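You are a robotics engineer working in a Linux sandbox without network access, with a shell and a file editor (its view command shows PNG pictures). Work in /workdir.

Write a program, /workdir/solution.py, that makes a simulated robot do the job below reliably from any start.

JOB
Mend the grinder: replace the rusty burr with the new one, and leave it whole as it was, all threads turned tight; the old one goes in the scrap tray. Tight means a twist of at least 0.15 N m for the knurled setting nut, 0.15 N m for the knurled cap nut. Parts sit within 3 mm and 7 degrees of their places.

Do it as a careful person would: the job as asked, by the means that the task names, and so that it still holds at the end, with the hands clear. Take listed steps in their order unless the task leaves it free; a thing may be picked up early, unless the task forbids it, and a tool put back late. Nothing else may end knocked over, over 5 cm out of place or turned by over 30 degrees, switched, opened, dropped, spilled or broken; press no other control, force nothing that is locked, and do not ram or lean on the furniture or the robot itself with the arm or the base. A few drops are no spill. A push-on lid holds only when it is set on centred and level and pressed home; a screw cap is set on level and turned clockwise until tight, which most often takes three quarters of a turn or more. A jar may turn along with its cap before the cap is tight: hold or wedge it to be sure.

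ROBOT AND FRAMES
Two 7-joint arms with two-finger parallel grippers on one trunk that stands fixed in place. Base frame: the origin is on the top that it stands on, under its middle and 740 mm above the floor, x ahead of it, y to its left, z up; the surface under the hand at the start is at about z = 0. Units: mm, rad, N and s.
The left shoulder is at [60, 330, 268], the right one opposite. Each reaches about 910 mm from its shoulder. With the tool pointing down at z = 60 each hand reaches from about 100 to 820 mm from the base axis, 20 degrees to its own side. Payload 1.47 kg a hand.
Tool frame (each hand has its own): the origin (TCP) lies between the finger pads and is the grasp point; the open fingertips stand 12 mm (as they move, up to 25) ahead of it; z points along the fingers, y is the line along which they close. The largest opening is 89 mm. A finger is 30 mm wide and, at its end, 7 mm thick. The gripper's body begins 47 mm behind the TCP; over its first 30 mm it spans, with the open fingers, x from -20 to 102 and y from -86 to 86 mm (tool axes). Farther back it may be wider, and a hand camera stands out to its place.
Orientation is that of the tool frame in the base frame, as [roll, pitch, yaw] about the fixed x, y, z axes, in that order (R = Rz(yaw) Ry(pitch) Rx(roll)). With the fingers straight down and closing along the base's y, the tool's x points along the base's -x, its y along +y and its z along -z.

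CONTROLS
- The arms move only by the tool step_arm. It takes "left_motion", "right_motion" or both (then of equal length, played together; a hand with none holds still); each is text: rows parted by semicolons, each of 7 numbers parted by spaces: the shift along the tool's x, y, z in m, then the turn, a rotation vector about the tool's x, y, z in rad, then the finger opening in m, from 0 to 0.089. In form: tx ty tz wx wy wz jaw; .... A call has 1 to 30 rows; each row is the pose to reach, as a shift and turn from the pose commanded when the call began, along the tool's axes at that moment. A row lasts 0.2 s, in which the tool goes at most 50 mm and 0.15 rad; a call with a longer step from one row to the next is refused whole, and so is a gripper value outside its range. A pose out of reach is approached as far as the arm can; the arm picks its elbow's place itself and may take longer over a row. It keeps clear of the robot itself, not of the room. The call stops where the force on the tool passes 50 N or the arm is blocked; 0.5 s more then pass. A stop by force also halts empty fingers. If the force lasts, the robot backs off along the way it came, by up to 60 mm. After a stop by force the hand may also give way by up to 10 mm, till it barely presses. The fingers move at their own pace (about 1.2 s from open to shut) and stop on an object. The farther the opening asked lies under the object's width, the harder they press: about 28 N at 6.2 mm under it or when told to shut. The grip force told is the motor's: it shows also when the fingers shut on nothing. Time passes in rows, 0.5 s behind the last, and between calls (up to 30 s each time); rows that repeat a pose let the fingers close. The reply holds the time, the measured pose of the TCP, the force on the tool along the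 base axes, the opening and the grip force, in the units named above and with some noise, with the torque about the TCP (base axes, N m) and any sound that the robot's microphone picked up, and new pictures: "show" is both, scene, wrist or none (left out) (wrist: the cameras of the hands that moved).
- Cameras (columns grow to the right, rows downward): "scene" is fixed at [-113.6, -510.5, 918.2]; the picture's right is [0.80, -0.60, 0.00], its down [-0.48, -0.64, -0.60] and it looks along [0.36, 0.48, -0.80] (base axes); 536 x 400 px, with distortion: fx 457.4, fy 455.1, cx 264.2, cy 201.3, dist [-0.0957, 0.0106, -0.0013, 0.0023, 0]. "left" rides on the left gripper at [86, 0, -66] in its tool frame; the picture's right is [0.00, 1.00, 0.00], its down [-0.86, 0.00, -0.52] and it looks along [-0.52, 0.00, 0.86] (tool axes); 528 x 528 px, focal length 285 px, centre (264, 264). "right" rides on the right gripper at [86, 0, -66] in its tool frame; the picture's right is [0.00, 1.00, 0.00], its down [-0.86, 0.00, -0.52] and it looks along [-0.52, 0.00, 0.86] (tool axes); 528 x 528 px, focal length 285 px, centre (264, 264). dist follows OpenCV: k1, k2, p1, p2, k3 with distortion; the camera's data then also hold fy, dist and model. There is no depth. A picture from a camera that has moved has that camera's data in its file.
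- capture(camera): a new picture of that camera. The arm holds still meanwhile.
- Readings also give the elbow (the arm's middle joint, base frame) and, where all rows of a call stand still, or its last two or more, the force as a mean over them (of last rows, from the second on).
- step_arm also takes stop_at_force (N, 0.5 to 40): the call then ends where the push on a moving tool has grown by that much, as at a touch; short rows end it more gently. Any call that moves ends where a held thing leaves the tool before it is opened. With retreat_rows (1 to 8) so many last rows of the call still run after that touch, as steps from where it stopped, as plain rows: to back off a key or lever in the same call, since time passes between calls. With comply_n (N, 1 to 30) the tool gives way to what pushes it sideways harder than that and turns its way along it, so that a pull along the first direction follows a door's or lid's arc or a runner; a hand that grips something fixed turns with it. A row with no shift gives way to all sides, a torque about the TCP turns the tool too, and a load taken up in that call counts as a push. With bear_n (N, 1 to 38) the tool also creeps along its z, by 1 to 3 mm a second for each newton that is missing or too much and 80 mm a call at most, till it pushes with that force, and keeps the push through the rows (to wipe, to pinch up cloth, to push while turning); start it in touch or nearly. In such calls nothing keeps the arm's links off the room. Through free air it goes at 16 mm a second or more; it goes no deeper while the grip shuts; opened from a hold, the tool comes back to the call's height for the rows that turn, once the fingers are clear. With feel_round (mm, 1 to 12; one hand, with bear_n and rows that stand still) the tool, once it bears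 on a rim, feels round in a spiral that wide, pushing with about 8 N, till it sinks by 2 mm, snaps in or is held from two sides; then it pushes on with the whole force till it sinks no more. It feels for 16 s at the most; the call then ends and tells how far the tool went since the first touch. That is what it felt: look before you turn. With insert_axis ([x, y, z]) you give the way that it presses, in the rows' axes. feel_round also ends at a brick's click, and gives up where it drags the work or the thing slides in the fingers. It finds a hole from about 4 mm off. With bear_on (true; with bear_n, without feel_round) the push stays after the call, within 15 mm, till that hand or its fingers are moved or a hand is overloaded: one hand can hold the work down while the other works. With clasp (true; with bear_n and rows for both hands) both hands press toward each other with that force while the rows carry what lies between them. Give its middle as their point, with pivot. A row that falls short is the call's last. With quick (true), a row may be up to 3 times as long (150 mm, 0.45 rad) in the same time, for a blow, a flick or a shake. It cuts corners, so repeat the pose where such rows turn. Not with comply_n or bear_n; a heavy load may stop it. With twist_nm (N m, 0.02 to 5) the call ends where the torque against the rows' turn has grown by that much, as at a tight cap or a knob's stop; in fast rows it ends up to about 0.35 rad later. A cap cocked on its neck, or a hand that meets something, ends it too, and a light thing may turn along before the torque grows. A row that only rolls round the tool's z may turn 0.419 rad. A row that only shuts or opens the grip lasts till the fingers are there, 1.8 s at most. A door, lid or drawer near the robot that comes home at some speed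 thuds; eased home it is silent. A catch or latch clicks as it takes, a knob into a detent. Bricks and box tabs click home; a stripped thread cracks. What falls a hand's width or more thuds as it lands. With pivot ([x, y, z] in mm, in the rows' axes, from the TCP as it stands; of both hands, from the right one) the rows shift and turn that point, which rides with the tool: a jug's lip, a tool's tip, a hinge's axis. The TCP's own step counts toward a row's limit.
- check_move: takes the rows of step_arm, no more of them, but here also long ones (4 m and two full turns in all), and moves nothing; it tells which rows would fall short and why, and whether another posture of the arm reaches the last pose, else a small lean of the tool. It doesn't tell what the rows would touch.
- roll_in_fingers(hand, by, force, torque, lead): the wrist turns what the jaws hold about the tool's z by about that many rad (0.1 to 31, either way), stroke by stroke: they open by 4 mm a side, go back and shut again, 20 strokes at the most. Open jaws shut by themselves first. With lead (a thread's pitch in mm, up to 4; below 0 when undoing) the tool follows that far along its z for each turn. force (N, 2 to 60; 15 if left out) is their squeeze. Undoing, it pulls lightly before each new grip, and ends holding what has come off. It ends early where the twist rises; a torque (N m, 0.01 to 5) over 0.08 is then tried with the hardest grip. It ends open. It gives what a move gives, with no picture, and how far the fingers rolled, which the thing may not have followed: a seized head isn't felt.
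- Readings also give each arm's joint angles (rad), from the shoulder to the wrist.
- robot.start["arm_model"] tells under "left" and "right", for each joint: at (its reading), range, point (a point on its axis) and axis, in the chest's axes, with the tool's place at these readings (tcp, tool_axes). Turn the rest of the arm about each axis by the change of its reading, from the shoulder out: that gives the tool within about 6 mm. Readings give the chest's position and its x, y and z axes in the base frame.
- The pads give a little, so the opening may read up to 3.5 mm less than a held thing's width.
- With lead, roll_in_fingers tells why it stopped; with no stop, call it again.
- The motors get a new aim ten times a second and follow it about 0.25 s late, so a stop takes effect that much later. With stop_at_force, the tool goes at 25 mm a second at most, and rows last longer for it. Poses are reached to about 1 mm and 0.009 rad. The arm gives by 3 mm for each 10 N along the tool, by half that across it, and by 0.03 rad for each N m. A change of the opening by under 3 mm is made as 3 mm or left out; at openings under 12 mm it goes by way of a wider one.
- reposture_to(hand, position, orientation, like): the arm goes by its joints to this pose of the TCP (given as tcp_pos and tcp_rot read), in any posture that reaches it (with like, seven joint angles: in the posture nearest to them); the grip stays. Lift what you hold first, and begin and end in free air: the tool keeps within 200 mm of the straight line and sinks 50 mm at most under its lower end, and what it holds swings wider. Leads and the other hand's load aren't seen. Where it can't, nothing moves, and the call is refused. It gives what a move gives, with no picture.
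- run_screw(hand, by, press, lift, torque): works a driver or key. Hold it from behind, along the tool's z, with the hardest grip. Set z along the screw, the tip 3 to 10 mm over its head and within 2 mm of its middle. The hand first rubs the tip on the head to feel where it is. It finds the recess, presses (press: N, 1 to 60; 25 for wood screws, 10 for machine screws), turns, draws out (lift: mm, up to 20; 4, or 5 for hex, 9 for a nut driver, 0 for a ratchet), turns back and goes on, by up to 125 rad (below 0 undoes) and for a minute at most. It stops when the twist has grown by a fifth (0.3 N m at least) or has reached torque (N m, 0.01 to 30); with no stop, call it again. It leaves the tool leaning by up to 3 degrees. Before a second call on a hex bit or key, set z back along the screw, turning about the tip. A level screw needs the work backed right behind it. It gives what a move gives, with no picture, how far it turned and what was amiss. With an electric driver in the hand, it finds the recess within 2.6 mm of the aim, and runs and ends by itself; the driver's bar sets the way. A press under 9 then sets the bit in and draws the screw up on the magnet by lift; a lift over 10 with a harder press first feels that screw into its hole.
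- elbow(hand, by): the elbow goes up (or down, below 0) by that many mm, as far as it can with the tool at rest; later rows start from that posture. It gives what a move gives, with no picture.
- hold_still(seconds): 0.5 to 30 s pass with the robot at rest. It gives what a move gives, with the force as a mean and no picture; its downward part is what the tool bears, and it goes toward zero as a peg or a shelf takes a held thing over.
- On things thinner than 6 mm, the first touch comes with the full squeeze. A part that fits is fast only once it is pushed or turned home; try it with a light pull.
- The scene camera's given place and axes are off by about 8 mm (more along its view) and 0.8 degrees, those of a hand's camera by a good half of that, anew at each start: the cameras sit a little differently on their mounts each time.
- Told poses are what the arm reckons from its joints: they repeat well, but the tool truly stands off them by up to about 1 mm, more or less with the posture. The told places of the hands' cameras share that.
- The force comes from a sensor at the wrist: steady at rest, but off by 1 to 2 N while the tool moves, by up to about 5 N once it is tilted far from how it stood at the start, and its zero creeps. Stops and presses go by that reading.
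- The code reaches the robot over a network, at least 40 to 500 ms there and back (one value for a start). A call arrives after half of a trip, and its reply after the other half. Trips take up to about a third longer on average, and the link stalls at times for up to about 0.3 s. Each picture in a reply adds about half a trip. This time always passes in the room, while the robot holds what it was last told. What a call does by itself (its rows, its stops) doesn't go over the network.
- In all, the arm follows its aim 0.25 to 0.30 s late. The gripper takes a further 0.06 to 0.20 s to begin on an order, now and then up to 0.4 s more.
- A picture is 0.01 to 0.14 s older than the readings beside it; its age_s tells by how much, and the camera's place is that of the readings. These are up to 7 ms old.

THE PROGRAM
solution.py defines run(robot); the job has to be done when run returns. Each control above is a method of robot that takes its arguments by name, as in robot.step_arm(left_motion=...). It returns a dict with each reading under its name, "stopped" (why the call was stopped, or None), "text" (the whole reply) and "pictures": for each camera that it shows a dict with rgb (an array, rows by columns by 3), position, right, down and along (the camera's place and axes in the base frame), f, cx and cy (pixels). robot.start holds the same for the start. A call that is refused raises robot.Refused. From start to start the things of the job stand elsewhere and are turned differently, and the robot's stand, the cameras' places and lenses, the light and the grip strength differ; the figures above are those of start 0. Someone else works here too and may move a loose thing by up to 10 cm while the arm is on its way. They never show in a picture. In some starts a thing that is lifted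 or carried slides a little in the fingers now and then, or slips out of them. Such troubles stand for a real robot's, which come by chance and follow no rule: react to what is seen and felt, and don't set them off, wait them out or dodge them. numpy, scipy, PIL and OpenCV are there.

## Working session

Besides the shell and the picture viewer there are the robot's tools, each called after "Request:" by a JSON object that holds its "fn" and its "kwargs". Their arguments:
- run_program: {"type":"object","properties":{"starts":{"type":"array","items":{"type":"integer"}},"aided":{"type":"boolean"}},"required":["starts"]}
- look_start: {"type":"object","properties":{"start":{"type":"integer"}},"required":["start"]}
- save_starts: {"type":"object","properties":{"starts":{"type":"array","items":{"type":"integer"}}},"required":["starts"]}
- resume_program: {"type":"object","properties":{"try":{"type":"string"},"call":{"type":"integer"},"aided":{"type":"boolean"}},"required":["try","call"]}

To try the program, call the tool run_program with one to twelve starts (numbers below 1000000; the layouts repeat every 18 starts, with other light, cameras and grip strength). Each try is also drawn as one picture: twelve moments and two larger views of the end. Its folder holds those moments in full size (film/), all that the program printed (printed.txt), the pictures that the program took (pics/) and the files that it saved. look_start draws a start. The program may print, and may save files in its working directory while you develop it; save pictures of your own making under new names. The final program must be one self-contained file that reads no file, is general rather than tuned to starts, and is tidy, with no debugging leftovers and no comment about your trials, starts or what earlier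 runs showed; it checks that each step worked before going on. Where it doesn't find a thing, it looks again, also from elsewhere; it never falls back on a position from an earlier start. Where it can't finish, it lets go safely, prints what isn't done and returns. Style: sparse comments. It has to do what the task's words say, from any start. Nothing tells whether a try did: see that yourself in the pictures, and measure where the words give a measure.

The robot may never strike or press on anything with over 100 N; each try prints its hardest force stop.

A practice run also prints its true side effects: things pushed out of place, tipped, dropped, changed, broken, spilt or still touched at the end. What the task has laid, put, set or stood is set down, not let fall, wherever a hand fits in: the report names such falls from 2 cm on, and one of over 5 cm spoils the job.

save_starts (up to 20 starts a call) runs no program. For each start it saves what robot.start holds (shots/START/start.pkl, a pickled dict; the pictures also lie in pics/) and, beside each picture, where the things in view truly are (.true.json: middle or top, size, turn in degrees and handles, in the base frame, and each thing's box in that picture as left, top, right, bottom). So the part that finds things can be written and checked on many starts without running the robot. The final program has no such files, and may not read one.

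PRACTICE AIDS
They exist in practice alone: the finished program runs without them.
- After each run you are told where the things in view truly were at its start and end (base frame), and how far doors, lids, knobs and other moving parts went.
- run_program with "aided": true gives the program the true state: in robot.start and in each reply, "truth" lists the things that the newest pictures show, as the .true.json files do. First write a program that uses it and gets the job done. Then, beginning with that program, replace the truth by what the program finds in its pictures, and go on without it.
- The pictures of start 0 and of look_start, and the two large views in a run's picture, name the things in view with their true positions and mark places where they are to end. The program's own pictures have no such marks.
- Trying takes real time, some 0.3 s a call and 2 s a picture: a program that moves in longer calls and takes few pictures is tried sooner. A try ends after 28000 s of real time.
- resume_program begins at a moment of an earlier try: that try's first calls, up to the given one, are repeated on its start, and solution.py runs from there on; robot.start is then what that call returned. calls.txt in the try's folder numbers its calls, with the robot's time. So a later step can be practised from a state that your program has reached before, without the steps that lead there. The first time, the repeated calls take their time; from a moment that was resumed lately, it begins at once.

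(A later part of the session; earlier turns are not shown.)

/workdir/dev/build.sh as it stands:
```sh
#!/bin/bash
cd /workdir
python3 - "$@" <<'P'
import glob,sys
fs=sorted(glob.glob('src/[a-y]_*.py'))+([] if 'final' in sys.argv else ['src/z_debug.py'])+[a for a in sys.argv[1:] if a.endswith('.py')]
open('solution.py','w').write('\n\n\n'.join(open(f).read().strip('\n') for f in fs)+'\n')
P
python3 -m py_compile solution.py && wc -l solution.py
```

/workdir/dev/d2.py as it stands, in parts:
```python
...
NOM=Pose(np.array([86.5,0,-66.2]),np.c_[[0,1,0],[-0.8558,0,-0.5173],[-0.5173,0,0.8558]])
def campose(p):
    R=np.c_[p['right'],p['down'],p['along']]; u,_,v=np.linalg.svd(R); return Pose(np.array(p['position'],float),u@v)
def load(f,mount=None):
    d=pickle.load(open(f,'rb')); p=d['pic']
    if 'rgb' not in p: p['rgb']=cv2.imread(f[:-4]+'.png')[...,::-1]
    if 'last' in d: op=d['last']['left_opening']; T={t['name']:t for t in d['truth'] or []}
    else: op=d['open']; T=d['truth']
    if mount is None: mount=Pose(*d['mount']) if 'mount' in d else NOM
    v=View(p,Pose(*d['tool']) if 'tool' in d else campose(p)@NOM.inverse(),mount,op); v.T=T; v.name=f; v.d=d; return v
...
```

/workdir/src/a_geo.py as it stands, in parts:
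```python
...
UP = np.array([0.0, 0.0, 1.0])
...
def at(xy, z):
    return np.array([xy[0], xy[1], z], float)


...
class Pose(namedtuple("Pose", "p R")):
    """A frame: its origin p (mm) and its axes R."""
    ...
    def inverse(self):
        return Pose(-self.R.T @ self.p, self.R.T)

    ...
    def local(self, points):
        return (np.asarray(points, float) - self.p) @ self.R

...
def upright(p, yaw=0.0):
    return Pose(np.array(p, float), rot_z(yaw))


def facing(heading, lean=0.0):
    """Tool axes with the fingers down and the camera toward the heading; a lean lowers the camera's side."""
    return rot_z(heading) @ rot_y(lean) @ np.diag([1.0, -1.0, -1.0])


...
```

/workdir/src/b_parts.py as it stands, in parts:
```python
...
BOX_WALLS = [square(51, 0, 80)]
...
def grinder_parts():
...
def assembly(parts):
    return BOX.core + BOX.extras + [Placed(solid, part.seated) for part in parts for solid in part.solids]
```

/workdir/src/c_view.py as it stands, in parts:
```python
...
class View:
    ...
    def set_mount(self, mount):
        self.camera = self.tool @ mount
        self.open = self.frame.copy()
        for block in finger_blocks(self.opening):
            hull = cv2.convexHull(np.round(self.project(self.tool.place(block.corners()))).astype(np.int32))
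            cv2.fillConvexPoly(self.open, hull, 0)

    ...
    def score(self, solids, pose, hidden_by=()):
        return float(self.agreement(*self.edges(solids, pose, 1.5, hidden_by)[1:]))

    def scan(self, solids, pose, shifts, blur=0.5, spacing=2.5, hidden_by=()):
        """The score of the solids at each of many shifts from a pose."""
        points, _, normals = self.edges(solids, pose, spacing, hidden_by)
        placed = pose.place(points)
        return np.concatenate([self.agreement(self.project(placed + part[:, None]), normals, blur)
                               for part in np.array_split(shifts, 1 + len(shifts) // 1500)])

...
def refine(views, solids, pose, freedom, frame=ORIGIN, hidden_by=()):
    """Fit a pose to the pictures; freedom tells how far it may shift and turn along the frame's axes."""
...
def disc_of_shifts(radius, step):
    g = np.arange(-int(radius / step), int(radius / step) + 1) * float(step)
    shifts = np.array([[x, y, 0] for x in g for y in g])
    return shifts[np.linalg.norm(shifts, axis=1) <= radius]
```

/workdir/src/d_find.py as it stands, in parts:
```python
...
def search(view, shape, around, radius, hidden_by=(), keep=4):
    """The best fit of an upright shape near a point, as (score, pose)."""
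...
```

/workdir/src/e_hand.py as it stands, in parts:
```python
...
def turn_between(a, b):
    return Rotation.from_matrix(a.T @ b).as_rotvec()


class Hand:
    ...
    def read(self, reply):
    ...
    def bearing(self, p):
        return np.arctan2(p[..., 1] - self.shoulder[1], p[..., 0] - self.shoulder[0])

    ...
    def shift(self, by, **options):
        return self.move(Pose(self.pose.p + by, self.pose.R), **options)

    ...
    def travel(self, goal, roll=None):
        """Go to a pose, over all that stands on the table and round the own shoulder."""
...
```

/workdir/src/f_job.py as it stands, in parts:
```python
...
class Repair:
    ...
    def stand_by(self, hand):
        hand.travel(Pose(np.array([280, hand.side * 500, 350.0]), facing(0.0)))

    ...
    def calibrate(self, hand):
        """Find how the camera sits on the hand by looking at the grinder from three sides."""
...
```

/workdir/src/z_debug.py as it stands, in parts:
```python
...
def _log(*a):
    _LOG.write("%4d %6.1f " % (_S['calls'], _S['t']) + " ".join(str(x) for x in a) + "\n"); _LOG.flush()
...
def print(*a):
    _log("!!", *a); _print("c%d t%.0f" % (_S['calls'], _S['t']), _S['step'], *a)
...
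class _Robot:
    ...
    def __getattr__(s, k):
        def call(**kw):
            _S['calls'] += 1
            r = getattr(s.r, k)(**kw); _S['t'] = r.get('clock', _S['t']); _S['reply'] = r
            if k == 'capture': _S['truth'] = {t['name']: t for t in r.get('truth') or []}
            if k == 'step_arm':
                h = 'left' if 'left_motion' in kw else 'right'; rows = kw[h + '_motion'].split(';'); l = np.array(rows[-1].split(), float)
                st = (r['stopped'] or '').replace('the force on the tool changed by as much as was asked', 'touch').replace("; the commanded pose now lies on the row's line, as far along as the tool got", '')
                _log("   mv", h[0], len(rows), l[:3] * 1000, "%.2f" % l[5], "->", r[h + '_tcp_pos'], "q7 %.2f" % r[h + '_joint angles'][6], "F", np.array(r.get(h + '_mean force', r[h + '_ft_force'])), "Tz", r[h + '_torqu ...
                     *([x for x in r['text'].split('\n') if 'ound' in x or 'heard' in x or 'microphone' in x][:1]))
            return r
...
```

```bash
cd /workdir; cat > dev/t5.py <<'E'
exec(open('/workdir/dev/d2.py').read())
import re
for s in (5,13,0,17):
    last={}; V=[]
    for l in open('runs/009_start%d/log.txt'%s):
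        m=re.search(r'mv (\w) .*-> \[(.*?)\] q7',l)
        if m: last[m[1]]=np.array(eval(m[2]))
        m=re.search(r'look (\d+_(\w))',l)
        if m and m[2]=='l':
            v=load('runs/009_start%d/%s.pkl'%(s,m[1]),NOM); v.cam=campose(v.d['pic'])@NOM.inverse(); v.rd=Pose(last[m[2]],v.cam.R); V.append(v)
    if s==5:
        for v in V[:22]: print(v.name[-9:-4],v.rd.p,round(np.degrees(v.rd.yaw)),v.cam.p-v.rd.p)
    t=V[1].T['hand grinder']; G=upright(at(t['centre'],0),np.radians(t['yaw']))
    for k in ('cam','rd'):
        for v in V: v.tool=getattr(v,k); v.set_mount(NOM)
        sol=assembly(grinder_parts())
        mo,g=calibrate(V[1:4],sol,G,NOM)
        ys=[]
        for v in V:
            if v.d['part'] in('hopper','spacer sleeve','rusty burr'):
                v.set_mount(mo); p=[q for q in grinder_parts() if q.name==v.d['part']][0]
                P=v.tool@Pose(*v.d['hold']); sh=disc_of_shifts(4,0.5); P=Pose(P.p+sh[v.scan(p.solids,P,sh).argmax()],P.R); P=refine([v],p.solids,P,[2,2,2,0.005,0.03,0.05*bool(p.shape.period)],v.tool); ys.append(v.tool.local(P.p)[:2])
        print(s,k,mo.p-NOM.p,np.degrees(turn_between(NOM.R,mo.R)),g.p-G.p,[round(v.score(sol,g,BOX_WALLS),2) for v in V[1:4]],'hold',np.array(ys).T.ravel())
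E
python3 dev/t5.py
```

```text
001_l [329.8 229.7 349.8] 0 [ 0.81 -0.88  0.29]
003_l [355.8 155.2 299.9] -31 [ 0.65 -0.87  0.2 ]
004_l [353.5 154.3 249.8] 61 [ 0.81 -1.04  0.47]
005_l [353.8 153.7 234.9] -123 [ 0.74 -0.96  0.09]
006_l [354.1 158.8 269.9] -30 [ 0.31 -1.52  0.52]
007_l [353.6 158.2 234.5] -30 [ 0.78 -0.99  0.37]
008_l [353.9 158.2 234.1] 125 [ 0.73 -0.88  0.52]
009_l [319.   10.5  70. ] -108 [ 0.96 -0.81  0.29]
010_l [318.   11.5  71.2] -108 [ 0.86 -1.23  0.07]
011_l [353.8 158.8 233.7] -72 [ 0.71 -0.98  0.46]
012_l [353.7 158.  234.3] -72 [ 0.86 -1.28  0.03]
013_l [239.7  12.4  67.1] -89 [ 0.45 -1.25  0.16]
014_l [238.3  10.5  72.5] -89 [ 0.6  -1.27  0.41]
015_l [353.8 157.8 233.8] -30 [ 0.62 -1.19  0.34]
016_l [353.9 158.4 233.8] 125 [ 0.73 -1.31  0.54]
017_l [218.1  81.5  74.4] -143 [ 1.45 -1.19 -0.35]
018_l [219.   82.6  72.2] -143 [ 0.92 -1.58  0.45]
019_l [354.8 158.2 233.9] -72 [ 0.35 -1.3   0.29]
020_l [353.4 155.7 283.8] -72 [ 0.42 -0.99  0.21]
021_l [130.1 107.9 123.5] -44 [ 1.06 -1.07  0.22]
022_l [130.  107.5 122.9] -44 [ 0.7  -0.38 -0.03]
023_l [353.5 157.2 234.7] -31 [ 0.5  -1.81  0.67]
5 cam [ 2.55 -2.91 -4.05] [-0.78 -0.29  0.26] [ 1.88 -0.45 -0.02] [0.76, 0.78, 0.71] hold [-0.97 -0.7  -1.57 -1.4   8.39  8.39  8.67 -1.07 -1.2  -1.2  -1.19 -1.23 -1.38 -0.12 -0.05 -0.02 -0.03  0.01 -0.03 -0.08 -0.06 -0.03 -0.04 -0.04 -0.06 -0.06]
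5 rd [ 2.61 -1.2  -4.28] [-0.8  -0.85  1.13] [ 1.24  0.58 -0.02] [0.76, 0.78, 0.71] hold [-1.   -0.71 -1.59 -1.51  8.36  8.35  8.69 -1.   -1.24 -1.19 -1.26 -1.26 -1.4  -0.09 -0.02  0.02  0.01  0.16  0.12  0.05 -0.03  0.03  0.    0.   -0.01 -0.  ]
13 cam [-0.93 -1.85  3.93] [ 0.21  1.06 -2.51] [ 2.04 -0.63  0.02] [0.71, 0.74, 0.76] hold [-0.89 -0.69  0.3   0.29  9.04  9.02  9.32  0.04  0.02 -0.02 -0.05 -0.34 -0.38 -0.38]
13 rd [-1.09 -0.98  3.43] [ 0.21  0.84 -2.21] [ 0.56 -0.39  0.02] [0.71, 0.74, 0.76] hold [-1.05 -0.84  0.14  0.13  8.87  8.83  9.12  0.28  0.24  0.24  0.2  -0.03 -0.1  -0.1 ]
0 cam [-0.89 -2.    0.69] [ 0.1   1.26 -1.19] [-0.25 -1.17  0.  ] [0.73, 0.77, 0.73] hold [ 0.04  0.09 -0.66 -0.87  9.22  8.97  9.39 -0.14 -0.21 -0.25 -0.22 -0.37 -0.25 -0.37]
0 rd [-1.12 -0.33  0.38] [ 0.1   0.72 -0.4 ] [ 0.21 -0.45 -0.  ] [0.74, 0.77, 0.74] hold [-0.2  -0.16 -0.89 -1.17  8.98  8.75  9.17 -0.   -0.08 -0.07 -0.04 -0.16  0.01 -0.12]
17 cam [-1.77 -1.31 -3.05] [ 0.34 -0.09  0.55] [-1.28 -1.25 -0.01] [0.72, 0.74, 0.75] hold [ 1.07  1.16 -0.9  -0.88  0.62  0.7   0.32  0.35]
17 rd [-2.18 -3.21 -3.5 ] [ 0.37  0.45 -0.33] [-1.15  0.02 -0.02] [0.72, 0.74, 0.75] hold [ 0.8   0.88 -1.31 -1.31  0.25  0.31 -0.05 -0.02]
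```

```bash
cd /workdir; awk '$1>=226 && $1<=232' runs/009_start13/log.txt | grep -v search| cut -c1-150; awk '$1>=195 && $1<=201' runs/009_start17/log.txt | grep -v search| cut -c1-150; awk '$1>=120 && $1<=160' runs/009_start5/log.txt | grep mv | cut -c1-120 | tail -22;  grep -h "mv" runs/009_start17/log.txt | sed -n 2,9p | cut -c1-120
```

```text
 226  434.4 look 032_l [ 222.4 -176.2  230.2]
 226  434.4 spot new burr True [ 217.3 -178.6    6. ] y0.0 t0.0 TRUE[[215.0, -178.0] y-90.0 t0 z[6.0, 40.0]]
 226  434.4 == pick_up new burr
 227  436.8    mv l 1 [ 0.   0.  -3.9] 0.00 -> [220.8, -174.6, 234.0] q7 -0.17 F [-0.3  0.4 -0.5] Tz 0.0 o 41.6 
 228  438.0    mv l 3 [0. 0. 0.] 1.21 -> [220.7, -174.6, 234.4] q7 -1.34 F [-0.5  0.  -0.3] Tz 0.0 o 41.6 
 229  439.6    mv l 8 [ 16.1  -0.8 138.1] -0.00 -> [211.0, -183.6, 231.9] q7 -1.16 F [-0.6  0.1 -1.4] Tz -0.01 o 41.6 
 229  439.6 !! the left arm fell short: out of reach
 229  439.6 == back_off 
 230  441.1    mv l 3 [0. 0. 0.] 0.00 -> [211.1, -183.6, 231.9] q7 -1.16 F [-0.7  0.1 -1.4] Tz -0.02 o 51.5 
 231  442.0    mv l 1 [-0.1 -0.  -0.3] 0.00 -> [211.1, -183.6, 231.9] q7 -1.16 F [-0.7  0.1 -1.2] Tz -0.02 o 51.5 
 231  442.0 == put_on new burr
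 231  442.0 == pick_up new burr
 232  443.5    mv l 4 [ 49.9   0.2 126.7] 0.00 -> [210.9, -183.6, 232.8] q7 -1.16 F [-0.8  0.2 -1.4] Tz -0.02 o 41.6 
 232  443.5 !! the left arm fell short: out of reach
 232  443.5 == back_off 
 195  372.0    mv l 1 [  0.6   0.  -45. ] 0.00 -> [189.0, 8.2, 72.3] q7 -0.14 F [-0.2 -0.5 -0.6] Tz -0.01 o 36.8 
 196  372.0 look 026_l [187.5   5.8  72.7]
 196  372.0 spot spacer sleeve True [188.4   7.8   0. ] y0.0 t0.0 TRUE[[189.0, 9.0] y-13.0 t0 z[0.0, 16.0]]
 196  372.0 == take_off rusty burr
 196  372.0 == lift_off rusty burr
 197  373.6    mv l 4 [   2.2    0.1 -161.5] 0.00 -> [188.7, 9.1, 234.4] q7 -0.25 F [-0.4 -0.2 -0.4] Tz 0.0 o 41.6 
 198  376.0    mv l 8 [246.3  25.8   5.6] 0.05 -> [253.2, -216.4, 230.2] q7 0.07 F [-0.3  0.5 -0.8] Tz 0.0 o 41.6 
 198  376.0 !! the left arm fell short: out of reach
 198  376.0 == back_off 
 199  377.4    mv l 3 [0. 0. 0.] 0.00 -> [253.9, -215.5, 231.6] q7 0.07 F [ 0.1  0.3 -1. ] Tz 0.02 o 51.6 
 200  378.2    mv l 1 [-0.5 -0.  -1. ] 0.00 -> [253.6, -215.7, 232.1] q7 0.07 F [ 0.5  0.1 -1.1] Tz 0.04 o 51.6 
 200  378.2 == take_off rusty burr
 200  378.2 == lift_off rusty burr
 201  379.6    mv l 1 [12.4 -0.1 -6. ] 0.00 -> [253.7, -215.8, 231.6] q7 0.07 F [ 0.3  0.1 -1. ] Tz 0.02 o 41.6 
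 201  379.6 !! the left arm fell short: out of reach
 201  379.6 == back_off 
 137  296.7    mv l 16 [ 0.   0.  -2.2] -5.24 -> [353.8, 155.6, 182.3] q7 2.45 F [-0.8 -5.6 -0.6] Tz 0.01 o 30.8 
 138  298.3    mv l 4 [-0.   0.  -1.5] 0.00 -> [353.7, 156.0, 182.5] q7 2.45 F [-0.6 -5.2 -3. ] Tz -0.01 o 30.8 
 139  299.4    mv l 1 [ 0.  -0.   2.5] 0.00 -> [353.9, 155.5, 182.2] q7 2.45 F [-2.9 -5.1  2.7] Tz 0.0 o 30.8 
 140  301.4    mv l 3 [0. 0. 0.] 0.00 -> [353.9, 155.5, 182.2] q7 2.45 F [-0.1  0.2  0.2] Tz 0.0 o 40.5 
 141  305.0    mv l 13 [0. 0. 0.] 5.25 -> [354.0, 158.5, 181.4] q7 -2.45 F [0.  0.1 0. ] Tz 0.01 o 40.5 
 142  306.0    mv l 1 [-0.   0.3  0. ] -0.00 -> [354.2, 158.4, 181.6] q7 -2.45 F [-0.2  0.1  0.2] Tz 0.0 o 40.5 
 143  308.1    mv l 3 [0. 0. 0.] 0.00 -> [354.4, 157.2, 182.0] q7 -2.46 F [ 0.1 -2.   0.1] Tz 0.02 o 31.2 
 144  312.1    mv l 16 [ 0.   0.  -2.3] -5.26 -> [353.4, 156.6, 183.4] q7 2.45 F [ 0.1 -5.2 -1.8] Tz 0.0 o 30.8 
 145  313.1    mv l 1 [0. 0. 1.] 0.00 -> [353.6, 156.1, 183.2] q7 2.45 F [-1.8 -6.1  0. ] Tz 0.01 o 30.8 
 146  315.4    mv l 3 [0. 0. 0.] 0.00 -> [353.6, 156.0, 183.0] q7 2.45 F [ 0.  -0.   0.3] Tz 0.01 o 40.5 
 147  319.0    mv l 13 [0. 0. 0.] 5.25 -> [353.9, 158.3, 182.8] q7 -2.45 F [-0.2  0.3  0.2] Tz 0.01 o 40.5 
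 148  320.1    mv l 1 [-0.1  0.3 -0. ] -0.00 -> [353.9, 158.1, 182.9] q7 -2.44 F [-0.1  0.3  0.2] Tz 0.02 o 40.5 
 149  322.1    mv l 3 [0. 0. 0.] 0.00 -> [353.9, 157.1, 183.0] q7 -2.44 F [-0.3 -2.3  0.2] Tz 0.03 o 31.2 
 150  326.1    mv l 16 [ 0.   0.  -2.2] -5.24 -> [353.6, 156.5, 185.0] q7 2.44 F [-1.9 -4.9 -0.2] Tz 0.02 o 31.2 
 151  327.8    mv l 4 [-0.   0.  -1.5] 0.00 -> [353.9, 157.7, 186.1] q7 2.44 F [-1.4 -2.9 -1.4] Tz 0.02 o 31.2 
 152  330.6    mv l 10 [ -0.    0.  -47.2] 0.00 -> [353.9, 158.4, 233.8] q7 2.43 F [-0.1  0.2 -0.3] Tz 0.0 o 31.2 
 154  334.6    mv l 12 [0. 0. 0.] 4.69 -> [354.1, 158.4, 234.7] q7 -1.90 F [-0.2  0.3 -0.4] Tz 0.0 o 31.2 
 155  337.1    mv l 8 [154.5  18.5 160.4] -0.00 -> [218.1, 81.5, 74.4] q7 -1.57 F [-0.2  0.3 -0.2] Tz 0.01 o 31.2 
 157  338.8    mv l 1 [-0.7  0.1 11. ] -0.00 -> [218.7, 81.6, 62.6] q7 -1.56 F [-0.1  0.3 -0.3] Tz 0.0 o 31.2 
 158  342.4    mv l 15 [-0.2 -0.1 43. ] -0.00 -> [219.0, 81.8, 27.1] q7 -1.54 F [-0.2  0.6  0.8] Tz 0.0 o 31.2 stopped i
 159  344.5    mv l 3 [0. 0. 0.] 0.00 -> [219.1, 81.8, 27.1] q7 -1.54 F [-0.2  0.3  0.3] Tz 0.0 o 50.4 
 160  345.5    mv l 1 [  0.1  -0.  -45. ] 0.00 -> [219.0, 82.6, 72.2] q7 -1.56 F [0.  0.  0.1] Tz 0.01 o 50.4 
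   2    4.8    mv l 9 [  14.1 -275.4   55.8] 0.00 -> [330.5, 230.0, 349.9] q7 0.44 F [-0.4  0.2  0.1] Tz 0.0 o 88.8 
   3    7.0    mv r 8 [0. 0. 0.] -3.14 -> [299.1, -352.9, 428.8] q7 -0.00 F [ 0.  -0.3 -0.3] Tz 0.01 o 88.8 
   4    8.6    mv r 5 [  30.9 -122.8   79.2] 0.00 -> [329.9, -229.7, 350.5] q7 0.26 F [-0.1 -0.2 -0.1] Tz 0.0 o 88.8 
   7   25.8    mv r 8 [-49.9 270.1   0.2] -0.00 -> [280.2, -500.0, 350.2] q7 -0.33 F [0.1 0.  0.1] Tz -0.01 o 88.8 
   8   27.0    mv l 3 [0. 0. 0.] 1.23 -> [330.2, 230.1, 349.7] q7 -0.62 F [-0.1  0.  -0.5] Tz 0.0 o 88.8 
   9   30.2    mv l 13 [392.  219.7  50.4] -0.00 -> [255.7, -213.3, 298.7] q7 0.01 F [-0.2  0.3 -0.1] Tz 0.01 o 88.8 
  11   32.3    mv l 4 [0. 0. 0.] -1.59 -> [256.2, -212.9, 299.4] q7 1.57 F [-0.1 -0.3 -0.4] Tz 0.0 o 88.8 
  12   33.5    mv l 3 [-4.   4.9 49.7] 0.00 -> [253.6, -219.3, 250.4] q7 1.57 F [-0.1  0.1 -0.4] Tz 0.0 o 88.8 
```

View /workdir/runs/009_start0/film.png

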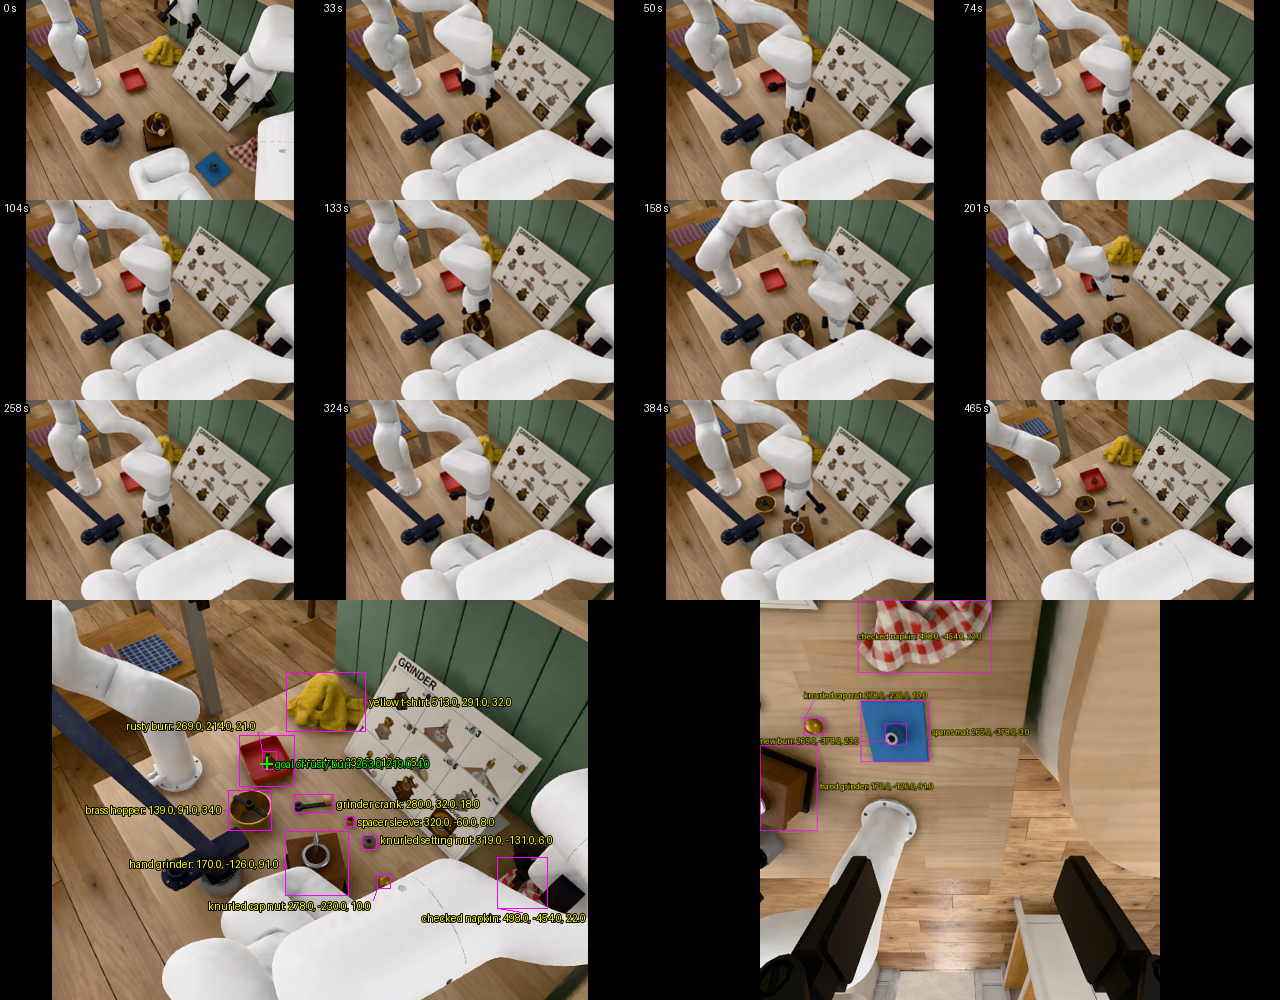

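```bash
cd /workdir; python3 - <<'E'
s=open('src/z_debug.py').read()
s=s.replace('''"q7 %.2f" % r[h + '_joint angles'][6]''','''"q[%s]" % " ".join("%.2f" % q for q in r[h + '_joint angles'])''')
open('src/z_debug.py','w').write(s)
E
cat > dev/x1.py <<'E'
def run(robot):
    R=_Robot(robot); J=Repair(R); L,H=J.hands
    for hand in sorted(J.hands, key=lambda h: h.side * h.pose.p[1]):
        hand.travel(Pose(np.array([330, hand.side * 230, 350.0]), facing(0.0)))
    J.stand_by(H); r=R.capture(camera='left'); _log([k for k in r], r['text'][:900])
    def chk(h,goal):
        rows=[(h.pose.local(goal.p), turn_between(h.pose.R, goal.R), h.jaw)]
        text = ";".join(" ".join(f"{x:.5f}" for x in (*shift / 1000, *spin, jaw / 1000)) for shift, spin, jaw in rows)
        r=R.check_move(**{h.name+'_motion':text}); _log('CHECK',goal.p,{k:v for k,v in r.items() if k not in('pictures',) and not k.startswith(('left_','right_','chest'))})
    def el(): r=_S['reply']; _log('elbows',r['left_elbow'],r['right_elbow'],r['right_joint angles'])
    for p,tw,lean in (([256,-217,232],0,0.44),([217,-178,232],-1.3,0.44)):
        p=np.array(p,float); g=Pose(p,facing(L.bearing(p)+tw,lean))
        try: L.travel(g); el()
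        except Setback as e: el(); chk(L,g)
    x,y=(250,50) if robot.start['left_tcp_pos'][0]>380 else (330,30)
    p=np.array([x,y,70.]); L.jaw=22.
    L.travel(Pose(p,facing(L.bearing(p)+0.5,-0.13))); el()
    L.shift(-35*UP,step=3,stop_at_force=2); el()
    L.shift(35*UP,step=3,stop_at_force=2); el()
    for k in range(7): L.shift(-5*UP)
    L.shift(35*UP,step=3,stop_at_force=2); el()
    r=R.elbow(hand='left',by=-60); L.read(r); el(); _log(r['text'][:300],r['left_joint angles'])
    L.shift(-35*UP,step=3,stop_at_force=2); el()
    L.shift(200*UP); el()
E
dev/build.sh dev/x1.py
```

```text
1197 solution.py
```

Request:
{"fn": "run_program", "kwargs": {"starts": [0,17], "aided": true}}

```text
start 0: the program ran to its end; ended at 49 s after 25 calls; force stops 0; side effects: none; picture: runs/010_start0/film.png
truly, at the start (base frame, mm): hand grinder middle [170.0, -125.0, 91.0], turned -117.0 degrees; new burr middle [265.0, -378.0, 23.0], turned -90.0 degrees; spacer sleeve middle [170.0, -125.0, 122.0], turned -117.0 degrees; brass hopper middle [170.0, -125.0, 114.0], turned -117.0 degrees; grinder crank middle [153.0, -159.0, 175.0], turned -117.0 degrees; knurled setting nut middle [170.0, -125.0, 152.0], turned -117.0 degrees; knurled cap nut middle [170.0, -125.0, 180.0], turned -117.0 degrees; rusty burr middle [170.0, -125.0, 97.0], turned -117.0 degrees; mill scrap top [263.0, 219.0, 4.0], turned -103.0 degrees; leaflet middle [542.0, -87.0, 133.0], turned -92.0 degrees; spares mat middle [265.0, -378.0, 3.0], turned -90.0 degrees; checked napkin middle [498.0, -454.0, 22.0], its own corners [[586.0, -397.0, 1.0], [525.0, -505.0, 1.0], [519.0, -530.0, 1.0], [391.0, -335.0, 1.0]], 26% lying open
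truly, at the end (base frame, mm): hand grinder middle [170.0, -125.0, 91.0], turned -117.0 degrees; new burr middle [265.0, -378.0, 23.0], turned -90.0 degrees; spacer sleeve middle [170.0, -125.0, 122.0], turned -117.0 degrees; brass hopper middle [170.0, -125.0, 114.0], turned -117.0 degrees; grinder crank middle [153.0, -159.0, 175.0], turned -117.0 degrees; knurled setting nut middle [170.0, -125.0, 152.0], turned -117.0 degrees; knurled cap nut middle [170.0, -125.0, 180.0], turned -117.0 degrees; rusty burr middle [170.0, -125.0, 97.0], turned -117.0 degrees; mill scrap top [263.0, 219.0, 4.0], turned -103.0 degrees; scrap tray middle [263.0, 219.0, 15.0], turned -103.0 degrees; leaflet middle [542.0, -87.0, 133.0], turned -92.0 degrees; spares mat middle [265.0, -378.0, 3.0], turned -90.0 degrees; checked napkin middle [498.0, -454.0, 22.0], its own corners [[586.0, -397.0, 1.0], [525.0, -505.0, 1.0], [519.0, -530.0, 1.0], [391.0, -335.0, 1.0]], 26% lying open; yellow t-shirt middle [513.0, 291.0, 32.0], its own corners (two of the hem, then the upper outer ends) [[434.0, 287.0, 1.0], [506.0, 295.0, 1.0], [562.0, 193.0, 1.0], [458.0, 368.0, 1.0]], the middle of its top edge [597.0, 269.0, 5.0], 21% lying open
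truly, parts that move: hand grinder drawer slides from 0 (shut) to 60 (open) mm: 0 at the start, 0 to 0 on the way, 0 at the end

start 17: the program ran to its end; ended at 46 s after 26 calls; force stops 0; side effects: none; picture: runs/010_start17/film.png
truly, at the start (base frame, mm): hand grinder middle [256.0, -217.0, 91.0], turned -17.0 degrees; new burr middle [215.0, -428.0, 23.0], turned -90.0 degrees; spacer sleeve middle [256.0, -217.0, 122.0], turned -17.0 degrees; brass hopper middle [256.0, -217.0, 114.0], turned -17.0 degrees; grinder crank middle [291.0, -228.0, 175.0], turned -17.0 degrees; knurled setting nut middle [256.0, -217.0, 152.0], turned -17.0 degrees; knurled cap nut middle [256.0, -217.0, 180.0], turned -17.0 degrees; rusty burr middle [256.0, -217.0, 97.0], turned -17.0 degrees; mill scrap top [199.0, 133.0, 4.0], turned -106.0 degrees; leaflet middle [490.0, -109.0, 133.0], turned -95.0 degrees; hand grinder drawer middle [251.0, -233.0, 28.0], slid to 0.0 (shut 0.0, open 60.0); spares mat middle [215.0, -428.0, 3.0], turned -90.0 degrees
truly, at the end (base frame, mm): hand grinder middle [256.0, -217.0, 91.0], turned -17.0 degrees; new burr middle [215.0, -428.0, 23.0], turned -90.0 degrees; spacer sleeve middle [256.0, -217.0, 122.0], turned -17.0 degrees; brass hopper middle [256.0, -217.0, 114.0], turned -17.0 degrees; grinder crank middle [291.0, -228.0, 175.0], turned -17.0 degrees; knurled setting nut middle [256.0, -217.0, 152.0], turned -17.0 degrees; knurled cap nut middle [256.0, -217.0, 180.0], turned -17.0 degrees; rusty burr middle [256.0, -217.0, 97.0], turned -17.0 degrees; mill scrap top [199.0, 133.0, 4.0], turned -106.0 degrees; leaflet middle [490.0, -109.0, 133.0], turned -95.0 degrees; scrap tray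 middle [199.0, 133.0, 15.0], turned -106.0 degrees; yellow t-shirt middle [463.0, 241.0, 32.0], its own corners (two of the hem, then the upper outer ends) [[384.0, 237.0, 1.0], [456.0, 245.0, 1.0], [512.0, 143.0, 1.0], [408.0, 318.0, 1.0]], the middle of its top edge [547.0, 219.0, 5.0], 21% lying open; hand grinder drawer middle [251.0, -233.0, 28.0], slid to 0.0 (shut 0.0, open 60.0); spares mat middle [215.0, -428.0, 3.0], turned -90.0 degrees; checked napkin middle [448.0, -504.0, 22.0], its own corners [[536.0, -447.0, 1.0], [475.0, -555.0, 1.0], [469.0, -580.0, 1.0], [341.0, -385.0, 1.0]], 26% lying open
truly, parts that move: hand grinder drawer slides from 0 (shut) to 60 (open) mm: 0 at the start, 0 to 0 on the way, 0 at the end
```

```bash
cd /workdir; cut -c1-900 runs/010_start0/log.txt | sed 's/  */ /g' ; grep -A3 -B3 CHECK runs/010_start17/log.txt | cut -c1-700 | sed 's/  */ /g'
```

```text
 1 2.3 mv l 8 [0. 0. 0.] -3.14 -> [391.1, 22.1, 399.6] q[0.53 -0.06 0.20 1.61 0.02 1.59 0.74] F [0. 0. 0.2] Tz 0.01 o 88.8 
 2 4.5 mv l 7 [ -61. -208. 49.2] 0.00 -> [330.2, 230.2, 349.6] q[0.44 -0.64 -0.06 2.25 -0.03 1.53 0.39] F [0.2 0.1 0. ] Tz 0.01 o 88.8 
 3 6.9 mv r 8 [0. 0. 0.] 3.14 -> [319.9, -335.0, 394.4] q[0.32 -0.72 -0.20 2.15 -0.13 1.69 0.16] F [0.2 0. 0.4] Tz 0.01 o 88.8 
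 4 8.4 mv r 4 [ 9.9 -105. 44.9] -0.00 -> [330.0, -229.4, 350.0] q[0.38 -0.64 -0.01 2.25 -0.01 1.53 0.36] F [0. 0.2 0.1] Tz 0.01 o 88.8 
 5 10.8 mv r 8 [-50.1 270.1 0.1] 0.00 -> [279.7, -500.5, 350.1] q[0.22 -0.84 -0.53 2.25 -0.39 1.66 -0.18] F [0. 0.1 0.2] Tz 0.01 o 88.8 
 6 10.8 ['stopped', 'text', 'taken', 'truth', 'pictures'] taken
 7 12.5 mv l 3 [0. 0. 0.] 1.23 -> [330.7, 230.1, 349.9] q[0.77 -0.68 -0.27 2.26 -0.17 1.54 -0.67] F [ 0.3 0.2 -0.1] Tz 0.01 o 88.8 
 8 16.0 mv l 13 [395.9 220.5 118. ] -0.00 -> [256.9, -210.7, 232.9] q[1.20 1.06 0.12 0.38 -0.10 2.14 0.02] F [ 0.2 0.3 -0.1] Tz 0.02 o 88.8 
 8 16.0 elbows [156.0, 66.2, 367.0] [-118.0, -397.0, 497.0] [0.222, -0.843, -0.527, 2.25, -0.386, 1.66, -0.182]
 9 16.0 CHECK [ 256. -217. 232.] {'stopped': None, 'text': 'left hand would fall short: row 1 (row 1: the arm is stretched; short by 6.0 mm and 0.0 rad; no clear posture reaches the last pose from here; it does with the tool turned by [-0.244, -0.087, 0.0] rad about the base axes)', 'left hand would fall short': 'row 1 (row 1: the arm is stretched; short by 6.0 mm and 0.0 rad; no clear posture reaches the last pose from here; it does with the tool turned by [-0.244, -0.087, 0.0] rad about the base axes)', 'truth': [{'name': 'hand grinder', 'centre': [170.0, -125.0, 91.0], 'size': [120.0, 120.0, 181.0], 'yaw': -117.0, 'tilt': 0, 'foot_top_z': [0.0, 181.0]}, {'name': 'new burr', 'centre': [265.0, -378.0, 23.0], 'size': [36.0, 36.0, 34.0], 'yaw': -90.0, 'tilt': 0, 'foot_top_z': [6.0, 40.0]}, {'name': 'spacer sleeve', 'centre': [170.0, -125.0, 122.0], 'size': [19.0, 19.0, 16.0], 'yaw': 
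 10 19.4 mv l 12 [-39.8 26.4 19.4] 1.22 -> [218.0, -178.3, 232.1] q[1.22 0.37 0.26 1.58 -0.48 1.46 -0.95] F [ 0.2 -0.2 0.3] Tz 0.01 o 88.8 
 10 19.4 elbows [99.2, 182.2, 523.0] [-118.0, -397.0, 497.0] [0.222, -0.843, -0.527, 2.25, -0.386, 1.66, -0.182]
 11 24.2 mv l 20 [-137.9 173.4 63.2] -2.08 -> [246.3, 51.0, 232.2] q[0.88 -0.56 0.12 2.57 0.01 1.02 0.53] F [ 0. -0.3 0.2] Tz 0.01 o 21.6 
 12 25.7 mv l 4 [-20.5 -0.4 162.2] 0.00 -> [246.1, 50.2, 69.5] q[0.81 -0.19 0.20 2.81 -0.07 0.41 0.61] F [-0.3 0.3 0.1] Tz 0.0 o 21.6 
 12 25.7 elbows [48.8, 327.0, 565.0] [-118.0, -397.0, 497.0] [0.222, -0.843, -0.525, 2.25, -0.386, 1.66, -0.182]
 13 28.9 mv l 12 [-4.5 -0. 34.7] 0.00 -> [246.7, 50.0, 34.9] q[0.76 -0.05 0.23 2.82 -0.20 0.27 0.71] F [-0.2 0. 0.4] Tz 0.0 o 21.6 
 13 28.9 elbows [77.8, 296.0, 563.1] [-118.0, -397.0, 497.0] [0.222, -0.843, -0.527, 2.25, -0.386, 1.66, -0.182]
 14 32.1 mv l 12 [ 4.5 0. -34.7] 0.00 -> [247.0, 50.0, 69.8] q[0.81 -0.19 0.21 2.81 -0.07 0.41 0.61] F [0. 0.2 0.1] Tz -0.01 o 21.6 
 14 32.1 elbows [47.9, 325.9, 565.0] [-118.0, -397.0, 497.0] [0.222, -0.843, -0.527, 2.25, -0.386, 1.66, -0.182]
 15 33.1 mv l 1 [-0.6 -0. 5. ] 0.00 -> [246.7, 49.8, 64.7] q[0.80 -0.17 0.21 2.81 -0.07 0.39 0.62] F [0. 0.2 0.3] Tz 0.0 o 21.6 
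 16 34.0 mv l 1 [-0.6 -0. 5. ] 0.00 -> [246.7, 49.8, 59.8] q[0.79 -0.15 0.22 2.81 -0.09 0.37 0.63] F [-0.1 0.2 0. ] Tz 0.0 o 21.6 
 17 35.0 mv l 1 [-0.6 -0. 5. ] 0.00 -> [246.8, 49.7, 54.6] q[0.78 -0.13 0.22 2.82 -0.10 0.35 0.64] F [0. 0.2 0.1] Tz 0.0 o 21.6 
 18 36.0 mv l 1 [-0.6 -0. 5. ] 0.00 -> [246.9, 49.5, 49.5] q[0.78 -0.11 0.23 2.82 -0.12 0.33 0.66] F [0.1 0.1 0. ] Tz 0.01 o 21.6 
 19 36.9 mv l 1 [-0.6 -0. 5. ] 0.00 -> [246.6, 49.5, 44.6] q[0.77 -0.09 0.23 2.82 -0.14 0.30 0.68] F [ 0.5 -0.3 0.2] Tz 0.01 o 21.6 
 20 37.9 mv l 1 [-0.6 -0. 5. ] 0.00 -> [246.9, 49.4, 39.4] q[0.76 -0.07 0.23 2.82 -0.17 0.28 0.69] F [0. 0.1 0.1] Tz 0.01 o 21.6 
 21 38.9 mv l 1 [-0.6 -0. 5. ] 0.00 -> [246.9, 49.2, 34.2] q[0.75 -0.04 0.24 2.81 -0.20 0.26 0.72] F [0. 0. 0.3] Tz 0.01 o 21.6 
 22 42.0 mv l 12 [ 4.5 0.1 -34.7] 0.00 -> [246.8, 49.7, 69.7] q[0.80 -0.19 0.22 2.81 -0.06 0.41 0.61] F [ 0.3 0.3 -0.5] Tz -0.01 o 21.6 
 22 42.0 elbows [47.9, 326.0, 565.0] [-118.0, -397.0, 497.0] [0.222, -0.843, -0.527, 2.25, -0.386, 1.66, -0.182]
 23 44.2 elbows [-95.0, 242.0, 506.0] [-118.0, -397.0, 497.0] [0.222, -0.843, -0.527, 2.25, -0.386, 1.66, -0.182]
 23 44.2 clock: 44.2
left_tcp_pos: [247.2, 50.0, 69.5]
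left_tcp_rot: [3.14, -0.128, -0.457]
left_ft_force: [0.1, 0.2, 0.1]
left_torque: [-0.02, 0.02, 0.0]
left_opening: 21.6
left_grip_force: 0.1
left_joint angles: [-0.223, -0.656, 1.386, 2.733, 0.99, 0.695, -0.138]
left_elbow: [-95.0, 242.0, 506.0]
right_tcp [-0.223, -0.656, 1.386, 2.733, 0.99, 0.695, -0.138]
 24 47.4 mv l 12 [-4.5 -0.1 34.7] 0.00 -> [247.3, 49.5, 34.7] q[-0.40 -0.55 1.62 2.73 1.07 0.53 -0.18] F [0.1 0.4 0.2] Tz 0.0 o 21.6 
 24 47.4 elbows [-63.1, 221.0, 516.0] [-118.0, -397.0, 497.0] [0.222, -0.843, -0.527, 2.25, -0.386, 1.66, -0.182]
 25 49.1 mv l 5 [ 25.5 0.5 -198.4] 0.00 -> [246.5, 50.3, 234.9] q[-0.05 -0.92 0.85 2.52 0.66 1.25 -0.04] F [0. 0.3 0.1] Tz 0.0 o 21.6 
 25 49.1 elbows [-149.0, 279.9, 474.1] [-118.0, -397.0, 497.0] [0.222, -0.843, -0.527, 2.25, -0.386, 1.66, -0.182]
 7 12.2 mv l 3 [0. 0. 0.] 1.23 -> [330.4, 230.2, 350.3] q[0.88 -0.70 -0.35 2.25 -0.22 1.56 -0.62] F [-0.5 -0.4 0.3] Tz 0.0 o 88.8 
 8 15.5 mv l 13 [395.9 220.3 118.4] -0.00 -> [256.2, -211.4, 232.1] q[1.22 1.07 0.03 0.36 -0.02 2.15 0.00] F [0.1 0. 0.1] Tz 0.01 o 88.8 
 8 15.5 elbows [156.0, 64.9, 363.1] [-106.9, -346.1, 514.0] [-0.028, -0.757, -0.396, 2.264, -0.271, 1.597, -0.326]
 9 15.5 CHECK [ 256. -217. 232.] {'stopped': None, 'text': 'left hand would fall short: row 1 (row 1: the arm is stretched; short by 6.0 mm and 0.0 rad; no clear posture reaches the last pose from here; it does with the tool turned by [-0.244, -0.087, 0.0] rad about the base axes)', 'left hand would fall short': 'row 1 (row 1: the arm is stretched; short by 6.0 mm and 0.0 rad; no clear posture reaches the last pose from here; it does with the tool turned by [-0.244, -0.087, 0.0] rad about the base axes)', 'truth': [{'name': 'hand grinder', 'centre': [256.0, -217.0, 91.0], 'size': [120.0, 120.0, 181.0], 'yaw':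 -17.0, 'tilt': 0, 'foot_top_z': [0.0, 181.0]}, {'name': 'new burr', 'centre': 
 10 18.0 mv l 11 [-40.5 25.7 18.8] 1.22 -> [225.1, -183.6, 232.8] q[1.29 0.46 0.16 1.43 -0.40 1.56 -0.81] F [0.2 0.2 0.6] Tz 0.0 o 88.8 
 10 18.0 elbows [101.0, 158.9, 508.1] [-106.9, -346.1, 514.0] [-0.028, -0.757, -0.396, 2.264, -0.271, 1.597, -0.328]
 11 18.0 CHECK [ 217. -178. 232.] {'stopped': None, 'text': 'left hand would fall short: row 1 (row 1: the arm would meet the other arm; short by 10.0 mm and 0.244 rad; no clear posture reaches the last pose from here; it does with the tool turned by [-0.14, 0.227, 0.0] rad about the base axes)', 'left hand would fall short': 'row 1 (row 1: the arm would meet the other arm; short by 10.0 mm and 0.244 rad; no clear posture reaches the last pose from here; it does with the tool turned by [-0.14, 0.227, 0.0] rad about the base axes)', 'truth': [{'name': 'hand grinder', 'centre': [256.0, -217.0, 91.0], 'size': [120.0, 120.0, 181.0], 'yaw': -17.0, 'tilt': 0, 'foot_top_z': [0.0, 181.0]}, {'nam
 12 22.8 mv l 20 [-189.5 68. 133. ] -1.97 -> [330.0, 30.1, 193.4] q[0.93 -0.26 -0.06 2.45 -0.11 0.84 0.60] F [-0.4 0.4 0. ] Tz 0.0 o 22.0 
 13 24.0 mv l 3 [-16. 0.1 121.9] -0.00 -> [330.5, 30.1, 70.7] q[0.90 0.01 -0.04 2.58 -0.16 0.43 0.65] F [-0.2 0.1 0.2] Tz 0.0 o 22.0 
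 13 24.0 elbows [97.0, 287.0, 559.9] [-106.9, -346.1, 514.0] [-0.028, -0.759, -0.396, 2.264, -0.271, 1.597, -0.328]
```

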